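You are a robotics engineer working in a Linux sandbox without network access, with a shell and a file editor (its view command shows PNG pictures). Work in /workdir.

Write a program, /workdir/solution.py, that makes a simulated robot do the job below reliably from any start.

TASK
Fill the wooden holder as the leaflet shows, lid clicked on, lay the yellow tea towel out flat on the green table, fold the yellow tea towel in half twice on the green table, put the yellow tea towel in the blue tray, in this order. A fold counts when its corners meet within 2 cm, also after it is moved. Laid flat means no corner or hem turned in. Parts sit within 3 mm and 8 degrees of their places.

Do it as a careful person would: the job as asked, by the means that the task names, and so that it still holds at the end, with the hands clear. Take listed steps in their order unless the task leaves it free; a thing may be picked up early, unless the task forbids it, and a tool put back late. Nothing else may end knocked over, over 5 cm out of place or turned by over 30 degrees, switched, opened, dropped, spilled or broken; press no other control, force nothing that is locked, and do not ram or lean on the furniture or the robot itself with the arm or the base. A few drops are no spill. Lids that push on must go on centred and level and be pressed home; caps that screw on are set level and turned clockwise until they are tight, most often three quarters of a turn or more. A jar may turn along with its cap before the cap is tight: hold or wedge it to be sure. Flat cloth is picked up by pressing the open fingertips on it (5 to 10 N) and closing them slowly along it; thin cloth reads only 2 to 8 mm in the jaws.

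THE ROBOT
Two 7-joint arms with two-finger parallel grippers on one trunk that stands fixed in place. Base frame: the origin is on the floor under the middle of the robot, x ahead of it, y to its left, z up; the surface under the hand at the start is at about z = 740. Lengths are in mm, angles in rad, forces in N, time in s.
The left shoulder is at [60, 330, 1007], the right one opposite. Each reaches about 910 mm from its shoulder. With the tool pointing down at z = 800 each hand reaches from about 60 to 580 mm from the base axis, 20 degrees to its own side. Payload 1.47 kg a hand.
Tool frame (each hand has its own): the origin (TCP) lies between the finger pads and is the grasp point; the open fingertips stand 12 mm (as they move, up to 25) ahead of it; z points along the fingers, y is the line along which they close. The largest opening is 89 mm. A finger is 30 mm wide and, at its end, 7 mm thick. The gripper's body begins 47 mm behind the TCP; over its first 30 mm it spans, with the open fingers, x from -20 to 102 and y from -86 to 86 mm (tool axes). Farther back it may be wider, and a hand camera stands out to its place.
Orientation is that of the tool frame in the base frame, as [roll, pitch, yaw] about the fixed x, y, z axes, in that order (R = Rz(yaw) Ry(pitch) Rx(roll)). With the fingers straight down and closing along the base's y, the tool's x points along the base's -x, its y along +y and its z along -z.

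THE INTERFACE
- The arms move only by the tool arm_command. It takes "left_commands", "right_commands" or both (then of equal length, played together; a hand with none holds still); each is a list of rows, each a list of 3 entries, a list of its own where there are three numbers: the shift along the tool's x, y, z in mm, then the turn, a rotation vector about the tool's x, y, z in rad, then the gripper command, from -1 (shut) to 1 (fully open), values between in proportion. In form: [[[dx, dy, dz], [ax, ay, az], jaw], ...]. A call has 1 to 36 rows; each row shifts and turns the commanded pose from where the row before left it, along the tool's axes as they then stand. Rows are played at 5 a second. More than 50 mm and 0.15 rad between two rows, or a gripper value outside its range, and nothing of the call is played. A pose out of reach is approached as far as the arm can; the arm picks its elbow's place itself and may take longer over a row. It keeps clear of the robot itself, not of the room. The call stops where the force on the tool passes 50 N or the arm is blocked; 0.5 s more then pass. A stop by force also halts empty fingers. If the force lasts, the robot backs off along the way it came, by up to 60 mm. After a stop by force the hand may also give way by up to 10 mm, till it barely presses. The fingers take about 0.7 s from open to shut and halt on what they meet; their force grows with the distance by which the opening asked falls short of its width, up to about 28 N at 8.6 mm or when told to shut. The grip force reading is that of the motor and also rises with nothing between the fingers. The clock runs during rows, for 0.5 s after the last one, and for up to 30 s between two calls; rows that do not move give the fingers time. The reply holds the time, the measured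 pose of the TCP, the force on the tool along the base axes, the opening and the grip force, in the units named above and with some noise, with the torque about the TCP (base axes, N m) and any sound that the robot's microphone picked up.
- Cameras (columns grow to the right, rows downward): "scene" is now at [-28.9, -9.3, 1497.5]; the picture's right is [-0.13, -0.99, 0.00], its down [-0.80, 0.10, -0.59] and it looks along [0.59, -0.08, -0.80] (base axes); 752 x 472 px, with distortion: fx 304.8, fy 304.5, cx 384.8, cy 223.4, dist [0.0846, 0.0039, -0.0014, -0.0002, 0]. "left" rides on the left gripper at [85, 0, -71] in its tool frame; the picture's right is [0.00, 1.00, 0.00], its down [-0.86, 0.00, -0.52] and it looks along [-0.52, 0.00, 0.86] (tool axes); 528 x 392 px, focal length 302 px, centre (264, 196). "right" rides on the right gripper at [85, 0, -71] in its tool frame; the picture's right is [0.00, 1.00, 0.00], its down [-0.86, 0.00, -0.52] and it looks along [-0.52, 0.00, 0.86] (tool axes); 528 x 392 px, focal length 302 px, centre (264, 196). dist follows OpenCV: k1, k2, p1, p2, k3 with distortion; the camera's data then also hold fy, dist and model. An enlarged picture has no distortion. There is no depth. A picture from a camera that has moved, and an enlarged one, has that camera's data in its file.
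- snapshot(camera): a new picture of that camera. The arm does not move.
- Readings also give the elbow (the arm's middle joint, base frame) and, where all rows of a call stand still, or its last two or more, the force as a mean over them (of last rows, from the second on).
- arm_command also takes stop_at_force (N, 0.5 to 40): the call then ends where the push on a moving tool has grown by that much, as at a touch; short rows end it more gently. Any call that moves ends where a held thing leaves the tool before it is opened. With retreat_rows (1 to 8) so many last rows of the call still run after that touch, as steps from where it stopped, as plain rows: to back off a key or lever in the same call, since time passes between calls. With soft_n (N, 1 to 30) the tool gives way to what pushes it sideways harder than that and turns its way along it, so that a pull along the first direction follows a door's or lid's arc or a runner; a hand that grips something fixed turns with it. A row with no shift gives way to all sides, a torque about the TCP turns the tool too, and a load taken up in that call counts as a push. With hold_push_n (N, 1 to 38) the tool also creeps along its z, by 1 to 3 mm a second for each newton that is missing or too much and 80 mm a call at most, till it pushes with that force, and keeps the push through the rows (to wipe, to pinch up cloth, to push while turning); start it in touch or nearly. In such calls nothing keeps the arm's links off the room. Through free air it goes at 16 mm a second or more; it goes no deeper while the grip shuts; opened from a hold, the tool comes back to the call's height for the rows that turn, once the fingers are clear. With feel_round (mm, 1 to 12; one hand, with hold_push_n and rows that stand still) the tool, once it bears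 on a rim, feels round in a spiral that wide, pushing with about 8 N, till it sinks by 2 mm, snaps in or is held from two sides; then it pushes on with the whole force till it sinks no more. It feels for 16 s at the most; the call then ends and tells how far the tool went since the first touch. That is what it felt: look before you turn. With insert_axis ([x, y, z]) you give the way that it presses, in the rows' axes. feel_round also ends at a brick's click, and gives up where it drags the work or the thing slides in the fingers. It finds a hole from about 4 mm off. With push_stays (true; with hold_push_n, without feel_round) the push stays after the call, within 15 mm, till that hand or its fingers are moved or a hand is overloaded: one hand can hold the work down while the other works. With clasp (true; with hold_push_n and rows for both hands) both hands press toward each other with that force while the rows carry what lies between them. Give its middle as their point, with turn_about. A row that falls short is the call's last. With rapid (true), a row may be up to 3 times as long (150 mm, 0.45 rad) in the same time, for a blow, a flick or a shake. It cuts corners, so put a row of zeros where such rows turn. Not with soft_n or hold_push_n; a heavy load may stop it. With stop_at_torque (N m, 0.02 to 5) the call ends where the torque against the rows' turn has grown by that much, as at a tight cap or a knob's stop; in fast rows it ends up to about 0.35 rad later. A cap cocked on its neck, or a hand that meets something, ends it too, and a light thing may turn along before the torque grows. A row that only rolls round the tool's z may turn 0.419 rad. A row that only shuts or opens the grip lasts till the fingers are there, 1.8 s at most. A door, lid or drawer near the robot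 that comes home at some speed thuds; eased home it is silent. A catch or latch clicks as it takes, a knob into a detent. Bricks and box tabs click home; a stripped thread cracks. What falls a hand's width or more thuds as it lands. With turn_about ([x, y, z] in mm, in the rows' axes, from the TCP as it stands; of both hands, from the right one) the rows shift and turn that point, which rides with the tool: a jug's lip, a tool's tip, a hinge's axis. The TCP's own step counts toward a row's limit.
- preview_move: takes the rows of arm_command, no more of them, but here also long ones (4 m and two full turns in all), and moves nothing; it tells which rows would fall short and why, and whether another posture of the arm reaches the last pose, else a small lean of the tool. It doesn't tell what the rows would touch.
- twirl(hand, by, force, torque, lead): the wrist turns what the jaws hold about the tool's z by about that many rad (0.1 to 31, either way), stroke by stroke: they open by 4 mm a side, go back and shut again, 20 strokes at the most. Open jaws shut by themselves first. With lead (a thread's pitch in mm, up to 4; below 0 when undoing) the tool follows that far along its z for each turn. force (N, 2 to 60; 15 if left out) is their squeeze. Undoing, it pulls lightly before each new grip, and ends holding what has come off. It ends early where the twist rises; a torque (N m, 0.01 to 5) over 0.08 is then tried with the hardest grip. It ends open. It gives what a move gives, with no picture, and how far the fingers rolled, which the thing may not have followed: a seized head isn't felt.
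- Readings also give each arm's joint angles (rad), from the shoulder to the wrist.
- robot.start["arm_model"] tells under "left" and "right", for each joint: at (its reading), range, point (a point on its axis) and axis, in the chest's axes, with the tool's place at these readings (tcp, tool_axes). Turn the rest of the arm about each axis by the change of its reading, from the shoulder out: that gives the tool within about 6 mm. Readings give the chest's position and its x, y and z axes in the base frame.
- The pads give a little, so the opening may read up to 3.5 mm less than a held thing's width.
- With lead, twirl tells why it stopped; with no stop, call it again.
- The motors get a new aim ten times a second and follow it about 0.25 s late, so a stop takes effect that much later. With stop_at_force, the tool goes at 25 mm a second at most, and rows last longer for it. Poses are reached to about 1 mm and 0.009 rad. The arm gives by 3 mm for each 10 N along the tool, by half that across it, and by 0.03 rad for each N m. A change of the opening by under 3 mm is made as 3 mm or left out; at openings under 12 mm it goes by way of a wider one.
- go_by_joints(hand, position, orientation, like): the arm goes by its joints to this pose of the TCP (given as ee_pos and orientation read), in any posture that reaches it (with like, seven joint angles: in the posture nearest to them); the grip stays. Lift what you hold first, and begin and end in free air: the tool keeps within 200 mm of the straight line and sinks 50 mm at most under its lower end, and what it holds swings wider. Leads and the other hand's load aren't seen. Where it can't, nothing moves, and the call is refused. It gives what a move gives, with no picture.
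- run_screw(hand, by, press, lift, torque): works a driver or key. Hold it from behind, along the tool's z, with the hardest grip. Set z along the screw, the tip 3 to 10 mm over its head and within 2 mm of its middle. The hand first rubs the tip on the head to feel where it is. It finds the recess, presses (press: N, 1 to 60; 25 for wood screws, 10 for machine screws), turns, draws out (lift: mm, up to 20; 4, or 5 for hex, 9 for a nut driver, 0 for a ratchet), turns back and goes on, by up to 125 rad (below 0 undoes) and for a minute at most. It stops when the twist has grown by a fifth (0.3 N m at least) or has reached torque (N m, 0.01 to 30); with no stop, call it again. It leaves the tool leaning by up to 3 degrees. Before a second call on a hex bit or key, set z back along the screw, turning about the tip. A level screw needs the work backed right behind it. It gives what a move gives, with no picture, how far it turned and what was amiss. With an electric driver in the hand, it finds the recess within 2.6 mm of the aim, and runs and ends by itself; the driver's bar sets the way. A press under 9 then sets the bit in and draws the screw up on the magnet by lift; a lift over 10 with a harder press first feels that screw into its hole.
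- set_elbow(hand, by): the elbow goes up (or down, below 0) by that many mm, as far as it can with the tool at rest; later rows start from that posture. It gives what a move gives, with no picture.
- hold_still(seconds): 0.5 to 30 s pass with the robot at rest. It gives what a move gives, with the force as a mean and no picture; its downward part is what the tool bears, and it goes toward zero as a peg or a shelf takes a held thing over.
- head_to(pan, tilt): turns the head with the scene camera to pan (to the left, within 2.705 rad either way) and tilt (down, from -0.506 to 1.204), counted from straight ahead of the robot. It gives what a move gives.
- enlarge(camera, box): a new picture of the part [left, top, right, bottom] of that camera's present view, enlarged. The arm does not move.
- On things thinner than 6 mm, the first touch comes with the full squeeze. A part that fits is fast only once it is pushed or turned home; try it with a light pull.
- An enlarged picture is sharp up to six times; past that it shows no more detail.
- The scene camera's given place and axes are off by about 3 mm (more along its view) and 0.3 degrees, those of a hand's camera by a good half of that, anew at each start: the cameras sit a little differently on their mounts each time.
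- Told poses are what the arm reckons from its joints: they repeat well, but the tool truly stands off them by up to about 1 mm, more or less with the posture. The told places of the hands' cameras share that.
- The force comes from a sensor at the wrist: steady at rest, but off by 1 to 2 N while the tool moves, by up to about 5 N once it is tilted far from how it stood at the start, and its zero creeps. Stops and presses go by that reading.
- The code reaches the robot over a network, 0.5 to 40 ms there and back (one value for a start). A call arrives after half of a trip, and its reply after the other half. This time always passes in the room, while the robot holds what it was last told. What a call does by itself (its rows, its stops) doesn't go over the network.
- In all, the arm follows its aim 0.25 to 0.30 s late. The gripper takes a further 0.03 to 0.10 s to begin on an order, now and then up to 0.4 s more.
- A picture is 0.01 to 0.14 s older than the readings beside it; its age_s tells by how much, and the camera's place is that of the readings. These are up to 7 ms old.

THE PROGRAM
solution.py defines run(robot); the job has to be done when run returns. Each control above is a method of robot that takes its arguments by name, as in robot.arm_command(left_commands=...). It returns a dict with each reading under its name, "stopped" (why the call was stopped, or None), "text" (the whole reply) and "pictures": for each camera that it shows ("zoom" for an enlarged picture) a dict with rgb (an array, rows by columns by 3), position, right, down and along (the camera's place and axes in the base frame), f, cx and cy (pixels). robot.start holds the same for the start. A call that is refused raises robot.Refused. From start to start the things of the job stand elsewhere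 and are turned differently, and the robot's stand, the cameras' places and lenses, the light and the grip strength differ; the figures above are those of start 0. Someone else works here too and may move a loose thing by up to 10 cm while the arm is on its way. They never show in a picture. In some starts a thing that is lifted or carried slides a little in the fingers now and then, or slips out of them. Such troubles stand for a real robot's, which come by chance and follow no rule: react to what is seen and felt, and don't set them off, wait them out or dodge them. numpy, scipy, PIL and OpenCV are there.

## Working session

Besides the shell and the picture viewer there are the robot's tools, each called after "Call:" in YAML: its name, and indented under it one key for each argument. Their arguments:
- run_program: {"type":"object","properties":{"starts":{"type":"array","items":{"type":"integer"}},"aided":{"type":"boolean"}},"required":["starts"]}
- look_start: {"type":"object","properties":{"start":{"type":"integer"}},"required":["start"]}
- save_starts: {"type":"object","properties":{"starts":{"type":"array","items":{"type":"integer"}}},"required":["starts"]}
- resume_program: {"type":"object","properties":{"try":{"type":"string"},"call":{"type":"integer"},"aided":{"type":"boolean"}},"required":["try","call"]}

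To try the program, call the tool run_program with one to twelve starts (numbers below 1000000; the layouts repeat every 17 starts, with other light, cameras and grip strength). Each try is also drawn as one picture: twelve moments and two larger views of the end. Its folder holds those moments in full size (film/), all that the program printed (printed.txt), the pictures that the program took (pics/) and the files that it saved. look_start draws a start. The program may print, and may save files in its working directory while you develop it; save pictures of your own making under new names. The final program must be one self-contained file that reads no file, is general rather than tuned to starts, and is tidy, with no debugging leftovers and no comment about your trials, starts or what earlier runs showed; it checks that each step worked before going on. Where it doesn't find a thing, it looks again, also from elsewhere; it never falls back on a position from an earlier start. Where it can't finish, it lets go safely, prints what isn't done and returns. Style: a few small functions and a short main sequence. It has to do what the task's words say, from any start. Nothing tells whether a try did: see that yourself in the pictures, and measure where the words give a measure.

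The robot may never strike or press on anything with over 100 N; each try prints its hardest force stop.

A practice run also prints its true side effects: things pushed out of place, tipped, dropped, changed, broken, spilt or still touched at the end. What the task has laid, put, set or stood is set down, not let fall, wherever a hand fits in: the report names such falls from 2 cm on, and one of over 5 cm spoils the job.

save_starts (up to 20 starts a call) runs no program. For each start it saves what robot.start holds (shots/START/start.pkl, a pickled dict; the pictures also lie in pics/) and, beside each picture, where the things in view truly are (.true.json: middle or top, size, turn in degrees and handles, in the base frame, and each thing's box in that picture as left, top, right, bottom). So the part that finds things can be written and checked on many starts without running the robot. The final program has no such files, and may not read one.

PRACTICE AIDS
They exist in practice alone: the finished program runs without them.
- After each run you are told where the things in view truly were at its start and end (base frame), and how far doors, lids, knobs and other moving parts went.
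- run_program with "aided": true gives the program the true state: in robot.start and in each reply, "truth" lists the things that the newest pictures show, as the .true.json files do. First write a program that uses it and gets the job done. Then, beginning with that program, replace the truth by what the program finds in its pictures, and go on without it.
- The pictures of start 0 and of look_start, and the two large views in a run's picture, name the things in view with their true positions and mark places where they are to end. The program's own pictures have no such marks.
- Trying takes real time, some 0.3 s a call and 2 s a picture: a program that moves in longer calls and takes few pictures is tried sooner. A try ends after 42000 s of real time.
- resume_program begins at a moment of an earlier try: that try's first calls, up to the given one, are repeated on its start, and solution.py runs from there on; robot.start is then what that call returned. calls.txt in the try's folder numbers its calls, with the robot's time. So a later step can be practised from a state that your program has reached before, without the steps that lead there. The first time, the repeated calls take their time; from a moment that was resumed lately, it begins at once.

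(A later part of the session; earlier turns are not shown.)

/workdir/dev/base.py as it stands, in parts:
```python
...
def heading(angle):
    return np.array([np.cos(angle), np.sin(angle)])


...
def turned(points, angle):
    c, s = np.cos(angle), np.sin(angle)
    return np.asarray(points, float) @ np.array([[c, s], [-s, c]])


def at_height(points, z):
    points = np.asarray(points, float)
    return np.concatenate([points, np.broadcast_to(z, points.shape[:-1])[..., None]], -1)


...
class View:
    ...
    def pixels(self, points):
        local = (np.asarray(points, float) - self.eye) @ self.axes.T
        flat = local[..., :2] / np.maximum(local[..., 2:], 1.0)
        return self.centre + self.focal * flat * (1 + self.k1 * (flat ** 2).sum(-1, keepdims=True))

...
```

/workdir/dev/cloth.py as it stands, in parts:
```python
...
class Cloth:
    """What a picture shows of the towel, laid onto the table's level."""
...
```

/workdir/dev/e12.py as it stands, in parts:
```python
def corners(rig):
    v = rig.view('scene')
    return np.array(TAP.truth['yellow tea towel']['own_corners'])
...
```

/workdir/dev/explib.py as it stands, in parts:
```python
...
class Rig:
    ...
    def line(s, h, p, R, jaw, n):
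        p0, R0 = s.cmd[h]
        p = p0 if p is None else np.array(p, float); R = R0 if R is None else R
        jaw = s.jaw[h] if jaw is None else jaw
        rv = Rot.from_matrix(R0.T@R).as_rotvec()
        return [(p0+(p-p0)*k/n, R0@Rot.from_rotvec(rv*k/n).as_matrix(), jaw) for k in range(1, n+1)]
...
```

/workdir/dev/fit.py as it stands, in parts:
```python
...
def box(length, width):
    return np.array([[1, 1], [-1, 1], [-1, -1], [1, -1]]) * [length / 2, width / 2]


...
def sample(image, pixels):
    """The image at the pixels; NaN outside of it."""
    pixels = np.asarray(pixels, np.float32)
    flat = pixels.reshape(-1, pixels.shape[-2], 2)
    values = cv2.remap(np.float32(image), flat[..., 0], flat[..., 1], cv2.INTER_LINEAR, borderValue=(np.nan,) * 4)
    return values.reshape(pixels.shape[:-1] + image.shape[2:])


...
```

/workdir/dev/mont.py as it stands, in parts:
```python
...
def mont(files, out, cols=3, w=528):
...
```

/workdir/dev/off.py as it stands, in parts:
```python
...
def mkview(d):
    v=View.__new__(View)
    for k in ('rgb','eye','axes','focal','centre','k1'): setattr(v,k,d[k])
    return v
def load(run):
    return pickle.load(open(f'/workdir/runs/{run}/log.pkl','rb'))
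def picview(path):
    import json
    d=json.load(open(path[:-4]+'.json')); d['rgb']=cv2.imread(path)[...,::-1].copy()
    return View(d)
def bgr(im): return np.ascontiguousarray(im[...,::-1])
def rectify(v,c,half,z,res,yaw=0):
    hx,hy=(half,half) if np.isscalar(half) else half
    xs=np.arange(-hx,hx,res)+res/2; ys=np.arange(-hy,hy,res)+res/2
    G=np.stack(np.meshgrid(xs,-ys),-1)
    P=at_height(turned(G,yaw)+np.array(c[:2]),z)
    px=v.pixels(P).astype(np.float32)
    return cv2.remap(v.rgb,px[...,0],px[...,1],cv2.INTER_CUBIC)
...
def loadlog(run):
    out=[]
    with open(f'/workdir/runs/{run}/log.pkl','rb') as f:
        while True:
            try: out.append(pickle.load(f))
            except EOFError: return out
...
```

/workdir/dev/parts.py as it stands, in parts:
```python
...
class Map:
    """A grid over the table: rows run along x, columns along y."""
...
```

```bash
cd /workdir/dev; cat base.py dbg.py m15.py m19.py build.sh e5.py
```

```text
from dataclasses import dataclass
from itertools import permutations, product

import cv2
import numpy as np
from scipy import ndimage
from scipy.optimize import least_squares
from scipy.spatial.transform import Rotation

TABLE = 740.0
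SHOULDER = {"left": np.array([60.0, 330.0]), "right": np.array([60.0, -330.0])}
SIDE = {"left": 1, "right": -1}
OTHER = {"left": "right", "right": "left"}
FULL_GAP = 89.0


def finger_reach(gap):
    """How far the fingertips stand ahead of the TCP at this opening."""
    return np.interp(gap, [0, 15, 30, 50, 70, 89], [24.5, 25.2, 24.8, 22.9, 18.6, 12.3])


class Trouble(Exception):
    """A step cannot be finished."""


# ---------------------------------------------------------------- geometry

def unit(v):
    return np.asarray(v, float) / (np.linalg.norm(v) + 1e-9)


def heading(angle):
    return np.array([np.cos(angle), np.sin(angle)])


def angle_of(v):
    return np.arctan2(v[1], v[0])


def wrap(angle, period=2 * np.pi):
    return (angle + period / 2) % period - period / 2


def turned(points, angle):
    c, s = np.cos(angle), np.sin(angle)
    return np.asarray(points, float) @ np.array([[c, s], [-s, c]])


def at_height(points, z):
    points = np.asarray(points, float)
    return np.concatenate([points, np.broadcast_to(z, points.shape[:-1])[..., None]], -1)


def pose(xy, z, turn, lean=(0, 0)):
    """A hand pose: place, heading of the camera's side, and the fingers' lean from straight down."""
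    return np.array([xy[0], xy[1], z, turn, lean[0], lean[1]], float)


def frame(p):
    return (Rotation.from_rotvec([p[5], -p[4], 0]) * Rotation.from_euler("z", p[3])).as_matrix()


def pose_of(place, axes, near_turn):
    lean = -unit(axes[:2, 2]) * np.arccos(np.clip(axes[2, 2], -1, 1))
    turn = angle_of(Rotation.from_rotvec([-lean[1], lean[0], 0]).apply(axes[:, 0]))
    return pose(place, place[2], near_turn + wrap(turn - near_turn), lean)


def tool_axes(p):
    return frame(p) * [1, -1, -1]


def placed(p, points):
    return p[:3] + np.asarray(points, float) @ frame(p).T


def carried(p, old, new):
    """Where pose p comes to be when something fixed to it goes from pose old to pose new."""
    change = frame(new) @ frame(old).T
    return pose_of(new[:3] + change @ (p - old)[:3], change @ frame(p), p[3] + new[3] - old[3])


def raised(p, by):
    return p + [0, 0, by, 0, 0, 0]


def bearing(hand, xy):
    """The heading at which the wrist is in the middle of its range."""
    return angle_of(np.asarray(xy[:2]) - SHOULDER[hand])


def in_reach(hand, p, spare=15):
    """Whether the wrist is near enough to the shoulder at this pose."""
    fingers = tool_axes(p)[:, 2]
    flange = p[:3] - 247 * fingers - at_height(SHOULDER[hand], 1007)
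    along = flange @ fingers
    return np.hypot(along, np.linalg.norm(flange - along * fingers) - 76) < 645 - spare


def upright(hand, xy, z, turn=None, lean=(0, 0)):
    """A pose in reach, with the fingers as near to upright, or to the given lean, as may be."""
    outward = bearing(hand, xy)
    turn = outward if turn is None else outward + wrap(turn - outward)
    for stoop in np.arange(0, 1.0, 0.025):
        p = pose(xy, z, turn, lean + stoop * heading(outward))
        if in_reach(hand, p):
            break
    return p


def tips_at(p, place, gap):
    """The pose p shifted so that the fingertips are at the place."""
    return p + np.r_[place - placed(p, [0, 0, -finger_reach(gap)]), 0, 0, 0]


# ---------------------------------------------------------------- cameras

class View:
    """A picture with its camera."""

    def __init__(self, picture):
        self.rgb = picture["rgb"]
        self.eye = np.array(picture["position"], float)
        axes = np.array([picture["right"], picture["down"], picture["along"]], float)
        self.axes = Rotation.from_matrix(axes).as_matrix()
        self.focal = np.array([picture["f"], picture.get("fy", picture["f"])])
        self.centre = np.array([picture["cx"], picture["cy"]]) - 0.5
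        self.k1 = picture["dist"][0] if "dist" in picture else 0.0

    def pixels(self, points):
        local = (np.asarray(points, float) - self.eye) @ self.axes.T
        flat = local[..., :2] / np.maximum(local[..., 2:], 1.0)
        return self.centre + self.focal * flat * (1 + self.k1 * (flat ** 2).sum(-1, keepdims=True))

    def on_plane(self, pixels, z):
        flat = (np.asarray(pixels, float) - self.centre) / self.focal
        flat = flat / (1 + self.k1 * (flat ** 2).sum(-1, keepdims=True))
        rays = at_height(flat, 1.0) @ self.axes
        return self.eye[:2] + rays[..., :2] * (z - self.eye[2]) / rays[..., 2:]


# ---------------------------------------------------------------- the robot

class Rig:
    """The robot, moved by absolute poses and finger gaps."""

    def __init__(self, robot):
        self.robot = robot
        self.state = robot.start
        self.gap = {hand: FULL_GAP if self.width(hand) > 80 else 0.0 for hand in SIDE}
        self.sounds, self.parked = [], set()
        self.scene_error = np.zeros(3)

    def width(self, hand):
        return self.state[hand + "_grip_width"]

    def force(self, hand):
        return np.array(self.state[hand + "_contact_force"])

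    def pose(self, hand):
        place = self.state[hand + "_ee_pos"]
        axes = Rotation.from_euler("xyz", self.state[hand + "_orientation"]).as_matrix()
        wrist = bearing(hand, place) + SIDE[hand] * self.state[hand + "_joint angles"][6]
        return pose_of(place, axes * [1, -1, -1], wrist)

    def play(self, paths, **options):
        """Plays lists of (pose, gap), one entry a row; tells whether the robot stopped early."""
        rows = {}
        for hand, path in paths.items():
            last, rows[hand] = self.pose(hand), []
            for p, gap in path:
                axes = tool_axes(last)
                turn = Rotation.from_matrix(axes.T @ tool_axes(p)).as_rotvec()
                jaw = float(np.clip(2 * gap / FULL_GAP - 1, -1, 1))
                rows[hand].append([((p - last)[:3] @ axes).round(4).tolist(), turn.round(6).tolist(), jaw])
                last = p
        for first in range(0, len(path), 36):
            commands = {hand + "_commands": rows[hand][first:first + 36] for hand in rows}
            self.state = self.robot.arm_command(**commands, **options)
            self.parked -= set(paths)
            self.sounds += [line for line in self.state["text"].splitlines() if line.startswith("heard")]
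            self.gap.update({hand: paths[hand][first:first + 36][-1][1] for hand in paths})
            if self.state["stopped"]:
                return True
        return False

    def move(self, goals, gap=None, step=45.0, rest=0, **options):
        """Takes each hand in goals through its pose or list of poses, all hands in step."""
        legs = {hand: np.vstack([self.pose(hand), goal]) for hand, goal in goals.items()}
        paths = {hand: [] for hand in goals}
        for spans in zip(*(np.diff(leg, axis=0) for leg in legs.values())):
            count = max(max(np.linalg.norm(s[:3]) / step, (abs(s[3]) + np.linalg.norm(s[4:])) / 0.14) for s in spans)
            count = max(1, int(np.ceil(count)))
            for (hand, path), span in zip(paths.items(), spans):
                start = path[-1] if path else legs[hand][0]
                path += [start + span * k / count for k in range(1, count + 1)]
        return self.play({hand: [(p, self.gap[hand] if gap is None else gap) for p in path + path[-1:] * rest]
                          for hand, path in paths.items()}, **options)

    def rise(self, hand, z=TABLE + 130):
        now = self.pose(hand)
        if now[2] < z - 5:
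            self.move({hand: upright(hand, now, z, now[3])})

    def look(self, hand, xy, height):
        """The hand camera's view from above a place, with the fingers open."""
        self.rise(hand)
        self.move({hand: upright(hand, xy, TABLE + height)}, gap=FULL_GAP, rest=1)
        return self.view(hand)

    def park(self, hand):
        """Takes an empty hand out of the head's view of the table."""
        if hand in self.parked:
            return
        self.rise(hand)
        self.parked.add(hand)
        goal = pose((270, 540 * SIDE[hand]), 1020, 0.8 * SIDE[hand])
        self.state = self.robot.go_by_joints(
            hand=hand, position=goal[:3].tolist(), like=[-0.8, -0.6, 0, 2.5, 0, 1.25, 0],
            orientation=Rotation.from_matrix(tool_axes(goal)).as_euler("xyz").tolist())

    def corrected(self, camera, picture):
        view = View(picture)
        view.eye -= self.scene_error * (camera == "scene")
        return view

    def view(self, camera):
        return self.corrected(camera, self.robot.snapshot(camera=camera)["pictures"][camera])

    def close_view(self, camera, whole, points):
        """An enlarged picture that just holds the points; whole is a present view of that camera."""
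        pixels = whole.pixels(points).reshape(-1, 2)
        size = np.array(whole.rgb.shape[1::-1])
        half = size / 2 * np.clip((np.ptp(pixels, axis=0) / size).max(), 1 / 6, 1)
        middle = np.clip((pixels.min(0) + pixels.max(0)) / 2, half, size - half)
        box = [int(round(v)) for v in (*(middle - half), *(middle + half))]
        return self.corrected(camera, self.robot.enlarge(camera=camera, box=box)["pictures"]["zoom"])

# ---- development helpers
import pickle, time, os
np.set_printoptions(precision=2, suppress=True, linewidth=200)
TAP = None; LOG = []
class Tap:
    """Wraps the robot: keeps the truth."""
    def __init__(s, robot):
        global TAP
        TAP = s
        s._r = robot; s.start = robot.start; s.Refused = robot.Refused; s.truth = {}; s.n = 0; s.last = None; s.t0 = time.time(); s.t = 0
        s._note(robot.start)
    def _note(s, r):
        for t in r.get('truth') or []: s.truth[t['name']] = t
        s.last = r; s.t = r.get('time', s.t)
        return r
    def __getattr__(s, name):
        def f(**kw):
            r = getattr(s._r, name)(**kw); s.n += 1
            if 'sound' in r.get('text', '') or 'heard' in r.get('text', ''): note('SOUND', [l for l in r['text'].split('\n') if 'sound' in l or 'heard' in l])
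            return s._note(r)
        return f
def note(*a):
    with open('notes.txt', 'a') as f:
        print(f'[{TAP.n} {TAP.t:.0f}s]', *[round(float(x), 2) if isinstance(x, (float, np.floating)) else x for x in a], file=f)
def keep(tag, v, **kw):
    with open('log.pkl', 'ab') as f:
        pickle.dump(dict(tag=tag, n=TAP.n, **(vars(v) if v is not None else {}), **kw), f)
def show(g, tag, h):
    r = g.state
    note(f"{tag} {h[0]} {np.round(g.pose(h)[:3],1).tolist()} {np.round(g.pose(h)[3:],2).tolist()} F={r[h+'_contact_force']} w={r[h+'_grip_width']} {'STOP '+r['stopped'][:70] if r['stopped'] else ''}")
def towel_state():
    t = TAP.truth.get('yellow tea towel')
    if not t: return ()
    C = np.array(t['own_corners'])
    return (C.astype(int).tolist(), 'open', t['lies_open'], 'top', t['top_z'], 'sides', np.linalg.norm(C - np.roll(C, -1, 0), axis=1).round(), 'diag', np.linalg.norm(C[:2] - C[2:], axis=1).round())
def towel_note(tag, view, cloth):
    note(tag.upper(), 'area', round(cloth.area / 1000), cloth.lengths().round(), [round(float(c.quality), 2) for c in cloth.corners[:5]], *towel_state())
    keep(tag, view, truth=TAP.truth.get('yellow tea towel'), low=cloth.grid.low, high=cloth.grid.xy[-1, -1])
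def towel_peek(rig, tag, *a):
    v = rig.view('scene')
    note('  ' + tag, *a, *towel_state())
    keep('peek ' + tag, v, truth=TAP.truth.get('yellow tea towel'))
def towel_close(rig, tag, xy, *a):
    v = rig.view('scene')
    note('  ' + tag, *a, *towel_state())
    keep('close ' + tag, rig.close_view('scene', v, prism(box(340, 340) + xy[:2], TABLE, TABLE + 120)), truth=TAP.truth.get('yellow tea towel'))
from m13 import *
# usage: m15.py run [first] [last] : sheet of observations
ims=[]
for a in sys.argv[2:]:
    run,*rng=a.split(':'); lo,hi=(int(rng[0]),int(rng[1])) if rng else (0,9999)
    for d in loadlog(run):
        if 'low' in d and lo<=d['n']<=hi:
            v=mkview(d); c=Cloth(v,d['low']-[30,0],d['high']); T=np.array(d['truth']['own_corners']) if d.get('truth') else None
            ims.append(draw_cloth(v,c,T,text=f"{run[9:]}:{d['n']}"))
sheet(ims,int(sys.argv[1]),k=0.62)
from off import *
# usage: m19.py cols width run:lo:hi[:tagprefix] ... : raw kept pictures
ims=[]
for a in sys.argv[3:]:
    run,lo,hi,*tag=a.split(':')
    for d in loadlog(run):
        if int(lo)<=d['n']<=int(hi) and 'rgb' in d and (not tag or any(d['tag'].startswith(t) for t in tag[0].split(','))):
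            im=bgr(d['rgb'])
            if d['tag'].startswith('peek') and im.shape[1]>700: im=cv2.resize(im[40:400,150:630],None,fx=1.5,fy=1.5,interpolation=cv2.INTER_CUBIC)
            cv2.putText(im,f"{run[9:]}:{d['n']} {d['tag']}",(5,22),0,.7,(0,0,255),2); ims.append(im)
mont(ims,'/workdir/view/m.png',int(sys.argv[1]),int(sys.argv[2]))
cd /workdir/dev; cat base.py fit.py parts.py holder.py cloth.py towel.py dbg.py $1 > ../solution.py; python3 -m py_compile ../solution.py
def run(robot):
    robot = Tap(robot); rig = Rig(robot)
    rig.park('right'); rig.park('left')
    table = find_table(rig.view('scene'))
    f = Filling(rig, table)
    try:
        f.fill()
    except Trouble as e:
        note('TROUBLE', e); print(e); return
    note('PART1 DONE real', time.time()-robot.t0, 'scene error', rig.scene_error, 'holder', f.holder)
    rig.park('left')
    table = find_table(rig.view('scene'))
    t = Towel(rig, table, f.holder)
    TRY['limit'] = robot.t + 640
    try:
        t.tidy()
    except Trouble as e:
        note('TROUBLE', e); print(e)
    note('real', time.time()-robot.t0)
```

```bash
cd /workdir/dev; cat m13.py off.py mont.py; python3 m15.py 6 026_start18 026_start19 && cp ../view/m.png ../view/a.png
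```

```text
from off import *
def draw_cloth(v,c,truth=None,res=1.25,text=''):
    g=c.grid; im=np.uint8(np.nan_to_num(sample(v.rgb,v.pixels(at_height(g.xy,741)))))[...,::-1].copy()
    pts=g.xy[c.mask]
    def px(p): return tuple(int(x) for x in ((np.array(p[:2])-g.low)/g.cell)[::-1].round())
    if len(pts)<10: return im[::-1,::-1].copy()
    for p in c.outline()[::3]: cv2.circle(im,px(p),0,(255,0,255),-1)
    for k in c.corners: cv2.line(im,px(k.xy),px(k.xy+18*heading(k.outward)),(0,0,255) if k.quality>.4 else (255,0,0),2)
    if truth is not None:
        for p in truth: cv2.circle(im,px(p),5,(0,0,0),1)
    lo=np.maximum(((pts.min(0)-50-g.low)/g.cell).astype(int),0); hi=((pts.max(0)+50-g.low)/g.cell).astype(int)
    im=im[lo[0]:hi[0],lo[1]:hi[1]][::-1,::-1].copy()
    for k in c.corners:
        if k.quality>.1:
            u,w=px(k.xy+25*heading(k.outward)); cv2.putText(im,f'{k.quality:.2f}'[1:],(im.shape[1]-1-(u-lo[1])-12,im.shape[0]-1-(w-lo[0])+4),0,.45,(255,255,255),1)
    cv2.putText(im,text,(3,14),0,.5,(255,255,255),1)
    return im
def sheet(ims,cols,out='/workdir/view/m.png',k=1.0):
    ims=[cv2.resize(i,None,fx=k,fy=k,interpolation=cv2.INTER_AREA) for i in ims]; rows=[]
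    for i in range(0,len(ims),cols):
        r=ims[i:i+cols]; H=max(x.shape[0] for x in r); rows.append(np.hstack([np.pad(x,((0,H-x.shape[0]+3),(0,3),(0,0))) for x in r]))
    W=max(r.shape[1] for r in rows); cv2.imwrite(out,np.vstack([np.pad(r,((0,0),(0,W-r.shape[1]),(0,0))) for r in rows]))
if __name__=='__main__':
    ims=[]
    for run in ('008_start8','008_start12'):
        for d in loadlog(run):
            if d['tag'] in('released zoom','flat zoom','pile','corner','tip'):
                v=mkview(d); t0=time.time(); c=Cloth(v,(280,-400),(900,450)); T=np.array(d['truth']['own_corners'])
                print(d['tag'],round(time.time()-t0,2),[(round(k.quality,2),int(np.linalg.norm(T[:,:2]-k.xy,axis=1).min()),k.faults) for k in c.corners if k.quality>.12])
                ims.append(draw_cloth(v,c,T))
    sheet(ims,5)
import pickle, sys, glob, os, time
sys.path.insert(0,'/workdir/dev')
from mont import mont
for _f in ('base','fit','parts','holder','cloth','towel'):
    if os.path.exists(f'/workdir/dev/{_f}.py'): exec(compile(open(f'/workdir/dev/{_f}.py').read(),_f+'.py','exec'))
def mkview(d):
    v=View.__new__(View)
    for k in ('rgb','eye','axes','focal','centre','k1'): setattr(v,k,d[k])
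    return v
def load(run):
    return pickle.load(open(f'/workdir/runs/{run}/log.pkl','rb'))
def picview(path):
    import json
    d=json.load(open(path[:-4]+'.json')); d['rgb']=cv2.imread(path)[...,::-1].copy()
    return View(d)
def bgr(im): return np.ascontiguousarray(im[...,::-1])
def rectify(v,c,half,z,res,yaw=0):
    hx,hy=(half,half) if np.isscalar(half) else half
    xs=np.arange(-hx,hx,res)+res/2; ys=np.arange(-hy,hy,res)+res/2
    G=np.stack(np.meshgrid(xs,-ys),-1)
    P=at_height(turned(G,yaw)+np.array(c[:2]),z)
    px=v.pixels(P).astype(np.float32)
    return cv2.remap(v.rgb,px[...,0],px[...,1],cv2.INTER_CUBIC)
def dots(im,px,col=(0,255,255),k=1):
    for u,v in np.reshape(px,(-1,2)):
        if abs(u)<5000 and abs(v)<5000: cv2.circle(im,(int(round(((u+.5)*k-.5)*16)),int(round(((v+.5)*k-.5)*16))),12,col,-1,cv2.LINE_AA,4)
    return im
np.set_printoptions(precision=2,suppress=True,linewidth=170)
def loadlog(run):
    out=[]
    with open(f'/workdir/runs/{run}/log.pkl','rb') as f:
        while True:
            try: out.append(pickle.load(f))
            except EOFError: return out
def note(*a): print(*[round(float(x), 2) if isinstance(x, (float, np.floating)) else x for x in a])
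def keep(*a,**k): pass
import sys, cv2, numpy as np, glob
def mont(files, out, cols=3, w=528):
    ims=[]
    for f in files:
        im=cv2.imread(f) if isinstance(f,str) else f
        im=cv2.resize(im,(w,int(im.shape[0]*w/im.shape[1])),interpolation=cv2.INTER_AREA)
        if isinstance(f,str): cv2.putText(im,f.split('/')[-1][:-4],(5,18),0,0.55,(0,0,255),2)
        ims.append(im)
    rows=[]
    for i in range(0,len(ims),cols):
        r=ims[i:i+cols]; H=max(x.shape[0] for x in r)
        r=[np.pad(x,((0,H-x.shape[0]),(0,0),(0,0))) for x in r]+[np.zeros((H,w,3),np.uint8)]*(cols-len(r))
        rows.append(np.hstack(r))
    cv2.imwrite(out,np.vstack(rows))
if __name__=='__main__':
    mont(sys.argv[3:], '/workdir/view/m.png', int(sys.argv[1]), int(sys.argv[2]))
```

View /workdir/view/a.png

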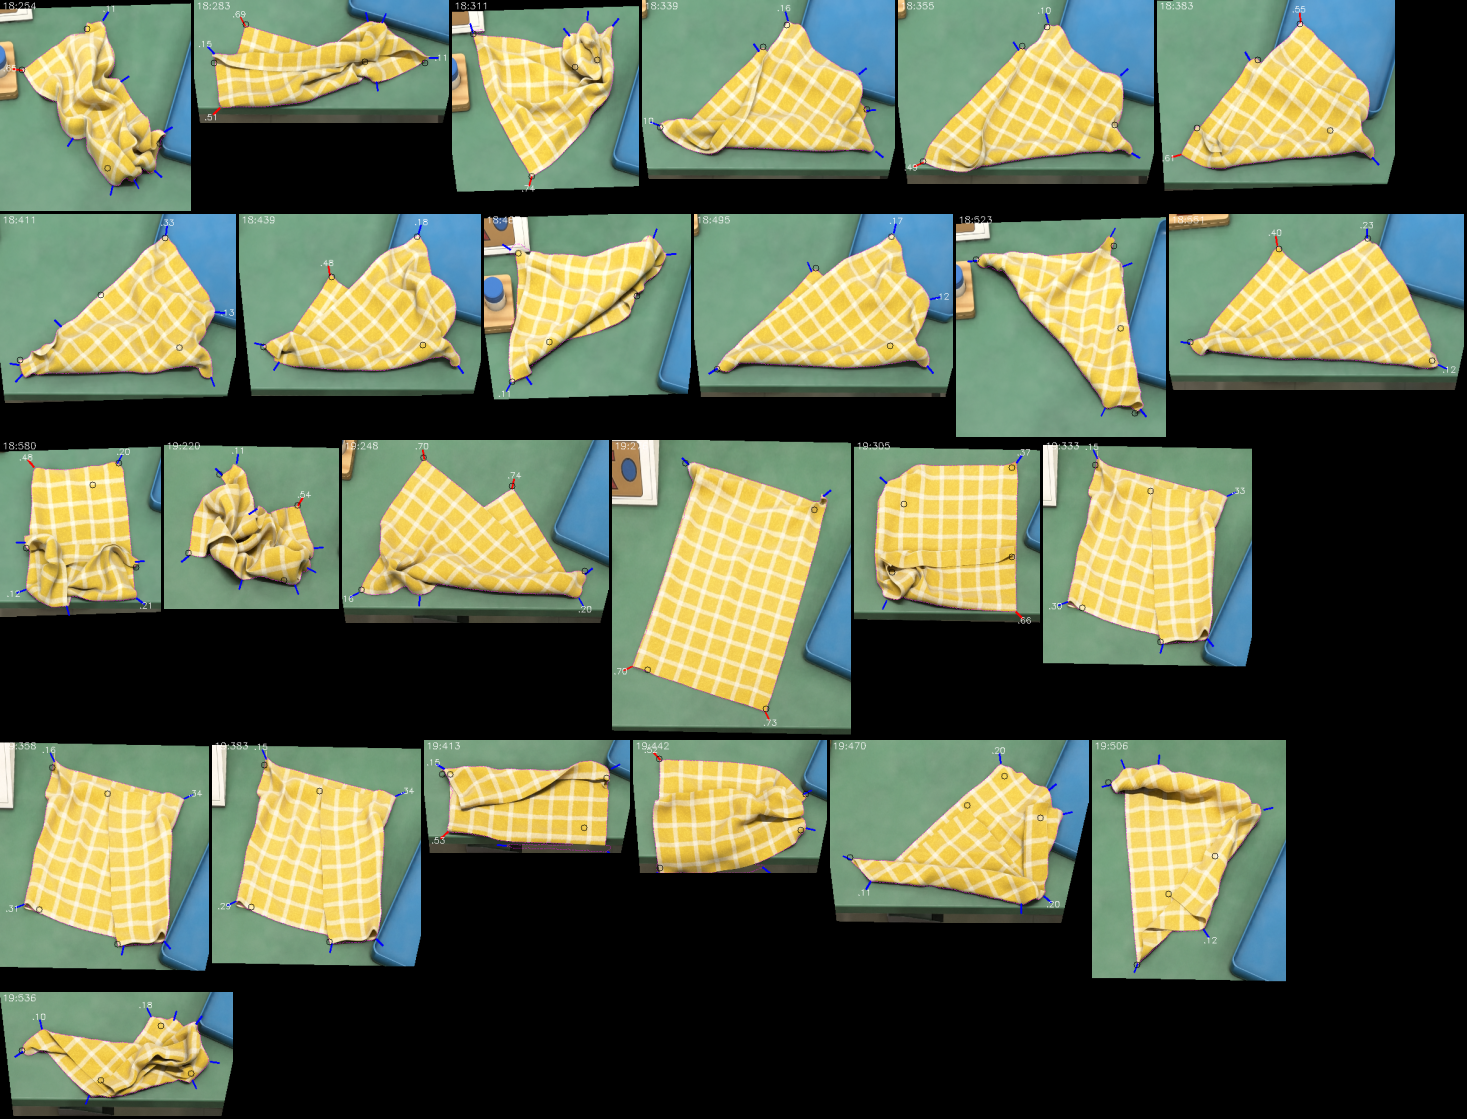

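```bash
cd /workdir/dev; python3 m15.py 7 026_start17:0:353 026_start20 026_start24:0:419 026_start25 026_start29 && cp ../view/m.png ../view/a.png; which gcc cc g++ clang; python3 -c "import numba" ; python3 -c "import sklearn"; python3 -c "import torch"; python3 -c "import mujoco"
```

```text
which: no gcc in (/usr/local/sbin:/usr/local/bin:/usr/sbin:/usr/bin:/sbin:/bin)
which: no cc in (/usr/local/sbin:/usr/local/bin:/usr/sbin:/usr/bin:/sbin:/bin)
which: no g++ in (/usr/local/sbin:/usr/local/bin:/usr/sbin:/usr/bin:/sbin:/bin)
which: no clang in (/usr/local/sbin:/usr/local/bin:/usr/sbin:/usr/bin:/sbin:/bin)
Traceback (most recent call last):
  File "<string>", line 1, in <module>
    import numba
ModuleNotFoundError: No module named 'numba'
Traceback (most recent call last):
  File "<string>", line 1, in <module>
    import sklearn
ModuleNotFoundError: No module named 'sklearn'
Traceback (most recent call last):
  File "<string>", line 1, in <module>
    import torch
ModuleNotFoundError: No module named 'torch'
```

View /workdir/view/a.png

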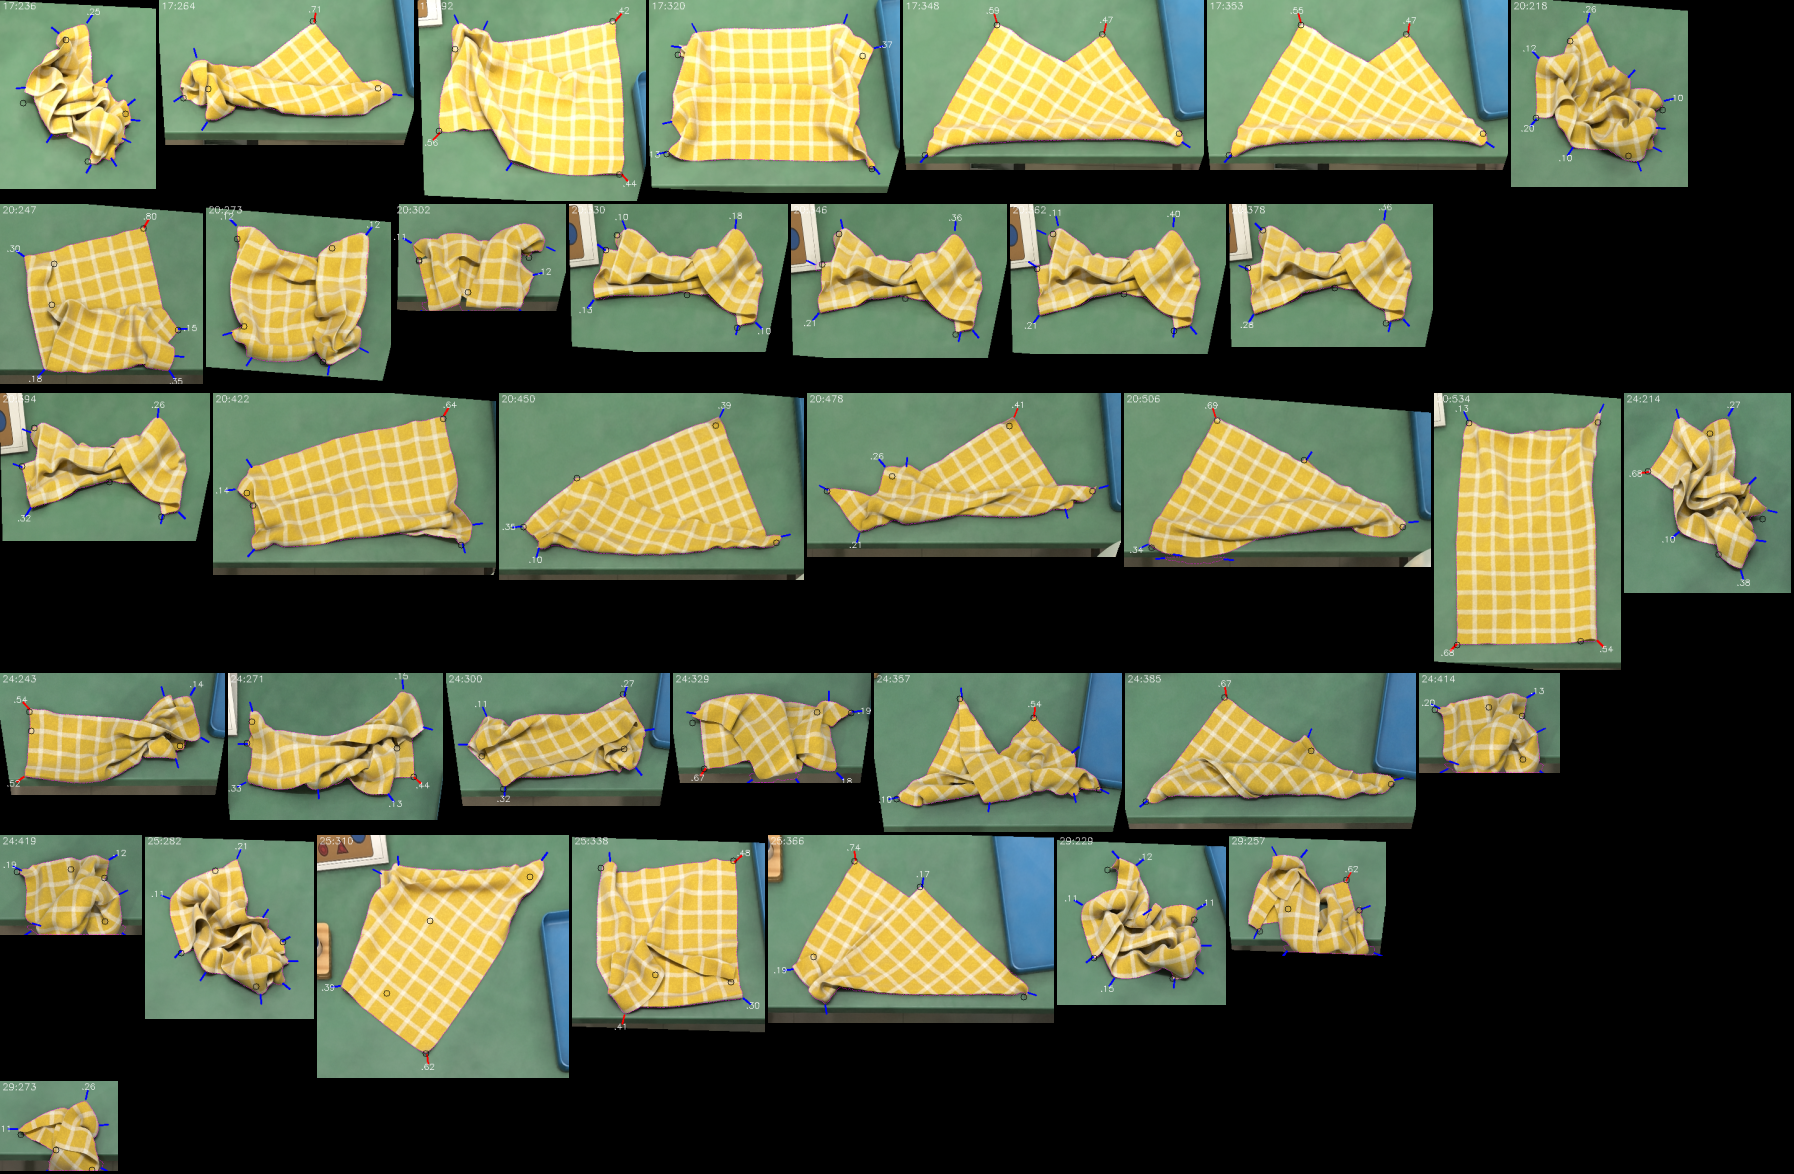

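```bash
cd /workdir; ls shots | tr '\n' ' '; ls shots/0 shots/0/pics; python3 - <<'E'
import json
d=json.load(open('/workdir/shots/0/pics/000_scene.true.json'))
for t in (d if isinstance(d,list) else d.get('things',d)): print(t)
E
cat dev/m16.py; cat dev/fit.py | head -60; grep -n "def find_table" -A14 dev/parts.py dev/fit.py
```

```text
0 1 10 11 12 13 14 15 16 2 3 4 5 6 7 8 9 shots/0:
pics
start.pkl

shots/0/pics:
000_left.json
000_left.png
000_left.true.json
000_right.json
000_right.png
000_right.true.json
000_scene.json
000_scene.png
000_scene.true.json
{'name': 'wooden holder', 'centre': [677.0, 350.0, 769.0], 'size': [240.0, 100.0, 58.0], 'yaw': 92.0, 'tilt': 0, 'foot_top_z': [740.0, 798.0], 'box': [201, 185, 286, 219]}
{'name': 'large pastry ring', 'centre': [560.0, 301.0, 748.0], 'size': [58.0, 58.0, 16.0], 'yaw': 103.0, 'tilt': 0, 'foot_top_z': [740.0, 756.0], 'box': [247, 220, 269, 239]}
{'name': 'medium pastry ring', 'centre': [438.0, 254.0, 748.0], 'size': [49.0, 49.0, 16.0], 'yaw': -90.0, 'tilt': 0, 'foot_top_z': [740.0, 756.0], 'box': [260, 253, 281, 272]}
{'name': 'small pastry ring', 'centre': [553.0, 500.0, 748.0], 'size': [40.0, 40.0, 16.0], 'yaw': -46.0, 'tilt': 0, 'foot_top_z': [740.0, 756.0], 'box': [176, 232, 194, 246]}
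{'name': 'tiny pastry ring', 'centre': [488.0, 334.0, 748.0], 'size': [31.0, 31.0, 16.0], 'yaw': 146.0, 'tilt': 0, 'foot_top_z': [740.0, 756.0], 'box': [236, 245, 250, 257]}
{'name': 'round cake stamp', 'centre': [470.0, 419.0, 765.0], 'size': [24.0, 24.0, 50.0], 'yaw': -35.0, 'tilt': 0, 'foot_top_z': [740.0, 790.0], 'box': [199, 250, 215, 265]}
{'name': 'square cake stamp', 'centre': [625.0, 127.0, 765.0], 'size': [22.0, 22.0, 50.0], 'yaw': 79.0, 'tilt': 0, 'foot_top_z': [740.0, 790.0], 'box': [313, 197, 322, 211]}
{'name': 'triangular cake stamp', 'centre': [478.0, 477.0, 765.0], 'size': [29.0, 26.0, 50.0], 'yaw': 80.0, 'tilt': 0, 'foot_top_z': [740.0, 790.0], 'box': [176, 248, 195, 265]}
{'name': 'oblong cake stamp', 'centre': [435.0, 347.0, 765.0], 'size': [32.0, 16.0, 50.0], 'yaw': 64.0, 'tilt': 0, 'foot_top_z': [740.0, 790.0], 'box': [226, 258, 243, 273]}
{'name': 'dye pot', 'centre': [578.0, 381.0, 755.0], 'size': [40.0, 40.0, 30.0], 'yaw': -71.0, 'tilt': 0, 'foot_top_z': [740.0, 770.0], 'box': [221, 219, 239, 234]}
{'name': 'dye pot lid', 'centre': [553.0, 166.0, 746.0], 'size': [40.0, 40.0, 13.0], 'yaw': 74.0, 'tilt': 0, 'foot_top_z': [740.0, 753.0], 'box': [297, 220, 312, 233]}
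{'name': 'yellow tea towel', 'centre': [661.0, -109.0, 762.0], 'corners': [[813.0, -120.0, 755.0], [674.0, 2.0, 766.0], [550.0, -137.0, 768.0], [626.0, -209.0, 753.0]], 'top_z': 818.0, 'own_corners': [[556.0, -128.0, 741.0], [653.0, -205.0, 741.0], [801.0, -85.0, 741.0], [674.0, 2.0, 766.0]], 'lies_open': 0.2, 'box': [355, 180, 420, 218]}
{'name': 'green table', 'top': [715.0, -50.0, 740.0], 'size': [1180.0, 680.0], 'yaw': -90.0}
{'name': 'tray', 'top': [600.0, -458.0, 744.0], 'size': [229.0, 299.0], 'yaw': -81.0}
from off import *
import re
pre=sys.argv[1]
for run in sorted(glob.glob(f'/workdir/runs/{pre}_*')):
    L=[d for d in loadlog(os.path.basename(run)) if d['tag']=='compare']
    out=[]; seq=[]
    def flush():
        if seq:
            n,off,res=seq[-1]; d=[d for d in L if d['n']<n][-1]
            h=turned(res[:2],-d['hand'][3])
            if len(seq)>1: out.append(f"{d['part'][:3]}{d['part'].split()[-1][0]}#{len(seq)}({h[0]:.1f},{h[1]:.1f}) z0={seq[0][2][2]:.1f}")
        seq.clear()
    for l in open(run+'/notes.txt'):
        if ' inspect ' in l or 'DONE' in l or 'TROUBLE' in l: flush()
        if ' down ' in l:
            g=re.findall(r'\[([^\]]*)\]',l); seq.append((int(g[0].split()[0]),np.array(g[1].split(),float),np.array(g[2].split(),float)))
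    print(run[-7:],' '.join(out))


# ---------------------------------------------------------------- fitting shapes to pictures

def circle(radius, count=40):
    return radius * heading(np.arange(count) * 2 * np.pi / count).T


def box(length, width):
    return np.array([[1, 1], [-1, 1], [-1, -1], [1, -1]]) * [length / 2, width / 2]


def prism(outline, low, high):
    return np.vstack([at_height(outline, low), at_height(outline, high)])


def along_sides(corners, spacing):
    """Points along a closed polygon, and the direction of the side at each."""
    points, ways = [], []
    for a, b in zip(corners, np.roll(corners, -1, axis=0)):
        count = max(1, int(np.linalg.norm(b - a) / spacing))
        points += [a + (b - a) * (k + 0.5) / count for k in range(count)]
        ways += [unit(b - a)] * count
    return np.array(points), np.array(ways)


def covered(view, points, solids, margin):
    """Which points lie, in the picture, within margin pixels of one of the convex solids."""
    hulls = [cv2.convexHull(view.pixels(solid).astype(np.float32)) for solid in solids]
    return np.array([any(cv2.pointPolygonTest(hull, (float(u), float(v)), True) > -margin for hull in hulls)
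                     for u, v in view.pixels(points)], bool)


def silhouette(view, p, solids):
    """Points and directions along the outline of convex solids at pose p, in their own frame."""
    points, ways = [], []
    for k, solid in enumerate(solids):
        order = cv2.convexHull(view.pixels(placed(p, solid)).astype(np.float32), clockwise=True, returnPoints=False)
        on, way = along_sides(solid[order[:, 0]], 1.5)
        free = ~covered(view, placed(p, on), [placed(p, other) for other in solids[:k] + solids[k + 1:]], 3)
        points.append(on[free])
        ways.append(way[free])
    return np.vstack(points), np.vstack(ways)


def sample(image, pixels):
    """The image at the pixels; NaN outside of it."""
    pixels = np.asarray(pixels, np.float32)
    flat = pixels.reshape(-1, pixels.shape[-2], 2)
    values = cv2.remap(np.float32(image), flat[..., 0], flat[..., 1], cv2.INTER_LINEAR, borderValue=(np.nan,) * 4)
    return values.reshape(pixels.shape[:-1] + image.shape[2:])


def find_edges(view, image, points, ways, reach):
    """Near each point, the pixel where the image drops most from the left of the way to its right."""
    pixels = view.pixels(points)
    tangent = view.pixels(points + ways * 0.1) - pixels
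    normal = tangent[:, ::-1] * [-1, 1] / (np.linalg.norm(tangent, axis=1, keepdims=True) + 1e-9)
    span = reach * view.focal[0] / np.linalg.norm(points.mean(0) - view.eye) + 1.5
    offsets = np.arange(-span - 1, span + 1.01, 0.25)
dev/parts.py:71:def find_table(view):
dev/parts.py-72-    """The lowest and the highest corner of the green table top."""
dev/parts.py-73-    grid = Map((150, -950), (1350, 850), 3)
dev/parts.py-74-    green = largest_patch(ndimage.binary_opening(grid.layer(view, colours(view)["green"], TABLE) > 0.5, iterations=3))
dev/parts.py-75-    top = grid.xy[green]
dev/parts.py-76-    if len(top) < 20000:
dev/parts.py-77-        return None
dev/parts.py-78-    fronts = grid.xy[green.argmax(0), 0, 0][green.any(0)]
dev/parts.py-79-    near = top[top[:, 0] < np.median(fronts) + 250]
dev/parts.py-80-    apron = TABLE_THICKNESS * (np.median(fronts) - view.eye[0]) / (view.eye[2] - TABLE + TABLE_THICKNESS)
dev/parts.py-81-    return (np.array([np.percentile(fronts, 30) + apron, np.percentile(near[:, 1], 0.3)]),
dev/parts.py-82-            np.array([np.percentile(top[:, 0], 99.5), np.percentile(near[:, 1], 99.7)]))
dev/parts.py-83-
dev/parts.py-84-
dev/parts.py-85-# ---------------------------------------------------------------- the holder and its parts
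```

```bash
cd /workdir/dev; cat > m20.py <<'E'
from off import *
import json
ims=[]
for k in range(17):
    v=picview(f'/workdir/shots/{k}/pics/000_scene.png')
    d=json.load(open(f'/workdir/shots/{k}/pics/000_scene.true.json')); d=d if isinstance(d,list) else d['things']
    T={t['name']:t for t in d}; tb=T['green table']; front=tb['top'][0]-340
    g=Map((front-40,-650),(front+720,650),3.5)
    im=np.uint8(np.nan_to_num(sample(v.rgb,v.pixels(at_height(g.xy,741)))))[...,::-1].copy()
    def px(p): return tuple(int(x) for x in ((np.array(p[:2])-g.low)/g.cell)[::-1].round())
    for n,c in(('wooden holder',(0,0,255)),('tray',(255,255,255))):
        t=T.get(n)
        if t:
            P=turned(box(*t['size'][:2]),np.radians(t['yaw']))+np.array(t.get('centre',t.get('top'))[:2])
            cv2.polylines(im,[np.array([px(p) for p in P])],True,c,1)
    cv2.line(im,px((0,0)),px((2000,0)),(0,0,0),1)
    for x in (300,450): cv2.line(im,px((front+x,-700)),px((front+x,700)),(0,0,0),1)
    im=im[::-1,::-1].copy(); cv2.putText(im,f'{k} front {front:.0f}',(3,14),0,.5,(0,255,255),1); ims.append(im)
mont(ims,'/workdir/view/m.png',5,372)
E
python3 m20.py
```

```text
(no output)
```

View /workdir/view/m.png

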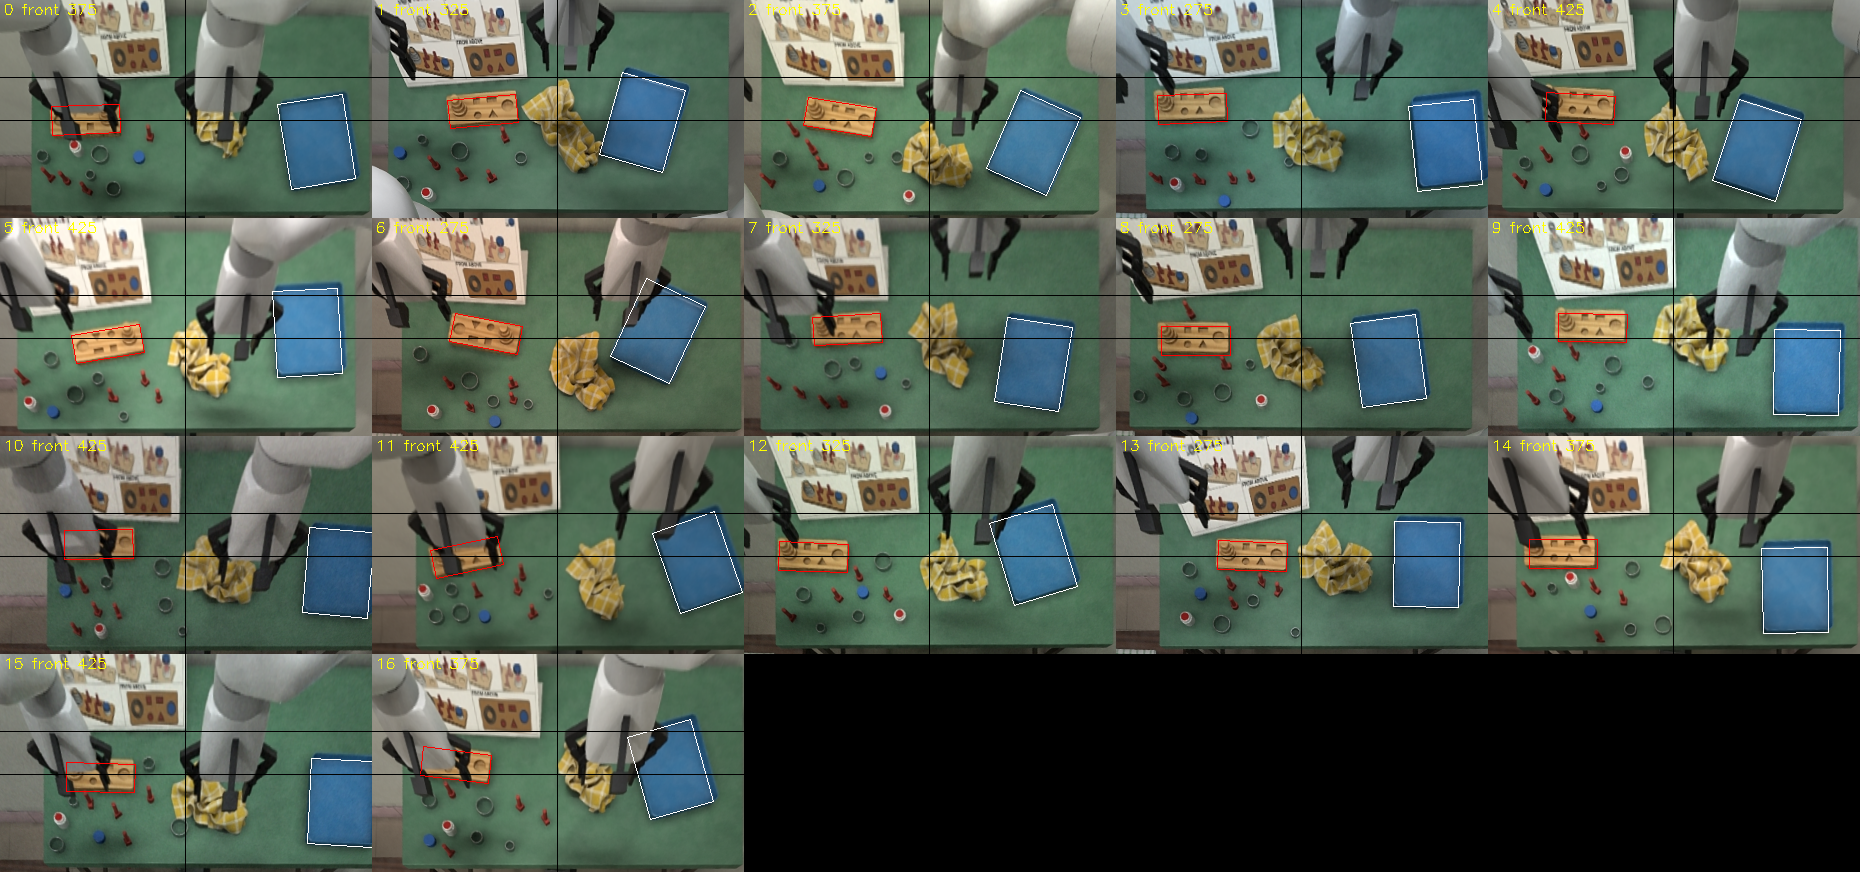

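```bash
cd /workdir/dev; cat > m21.py <<'E'
from off import *
# all outline corners in observation pictures of aided runs, with the truth
import pickle
out=[]
for run in sorted(glob.glob('/workdir/runs/026_*'))+sorted(glob.glob('/workdir/runs/01[0-5]_*')):
    r=os.path.basename(run)
    if not os.path.exists(run+'/log.pkl'): continue
    last=None
    for d in loadlog(r):
        if 'low' in d and d.get('truth') and 'own_corners' in d['truth']:
            T=np.array(d['truth']['own_corners'])
            if last is not None and abs(T-last).max()<8: continue
            last=T
            v=mkview(d); c=Cloth(v,d['low'],d['high'])
            for k in c.corners:
                if k.quality>0.08:
                    im=rectify(v,k.xy-35*heading(k.outward),70,741,1.0,k.outward-np.pi/4)
                    out.append(dict(run=r,n=d['n'],xy=k.xy,outward=k.outward,q=k.quality,faults=k.faults,miss=np.linalg.norm(T[:,:2]-k.xy,axis=1).min(),which=np.linalg.norm(T[:,:2]-k.xy,axis=1).argmin(),im=im))
pickle.dump(out,open('/tmp/corners.pkl','wb')); print(len(out))
E
python3 m21.py; cat > m22.py <<'E'
from off import *
L=sorted(pickle.load(open('/tmp/corners.pkl','rb')),key=lambda d:-d['q'])
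ims=[]
for d in L[:120]:
    im=bgr(d['im']); cv2.putText(im,f"{d['q']:.2f} m{d['miss']:.0f} c{d['which']}",(2,12),0,.45,(255,255,255) if d['miss']<12 else (0,0,255),1); ims.append(im)
mont(ims,'/workdir/view/m.png',13,140)
E
python3 m22.py
```

```text
496
```

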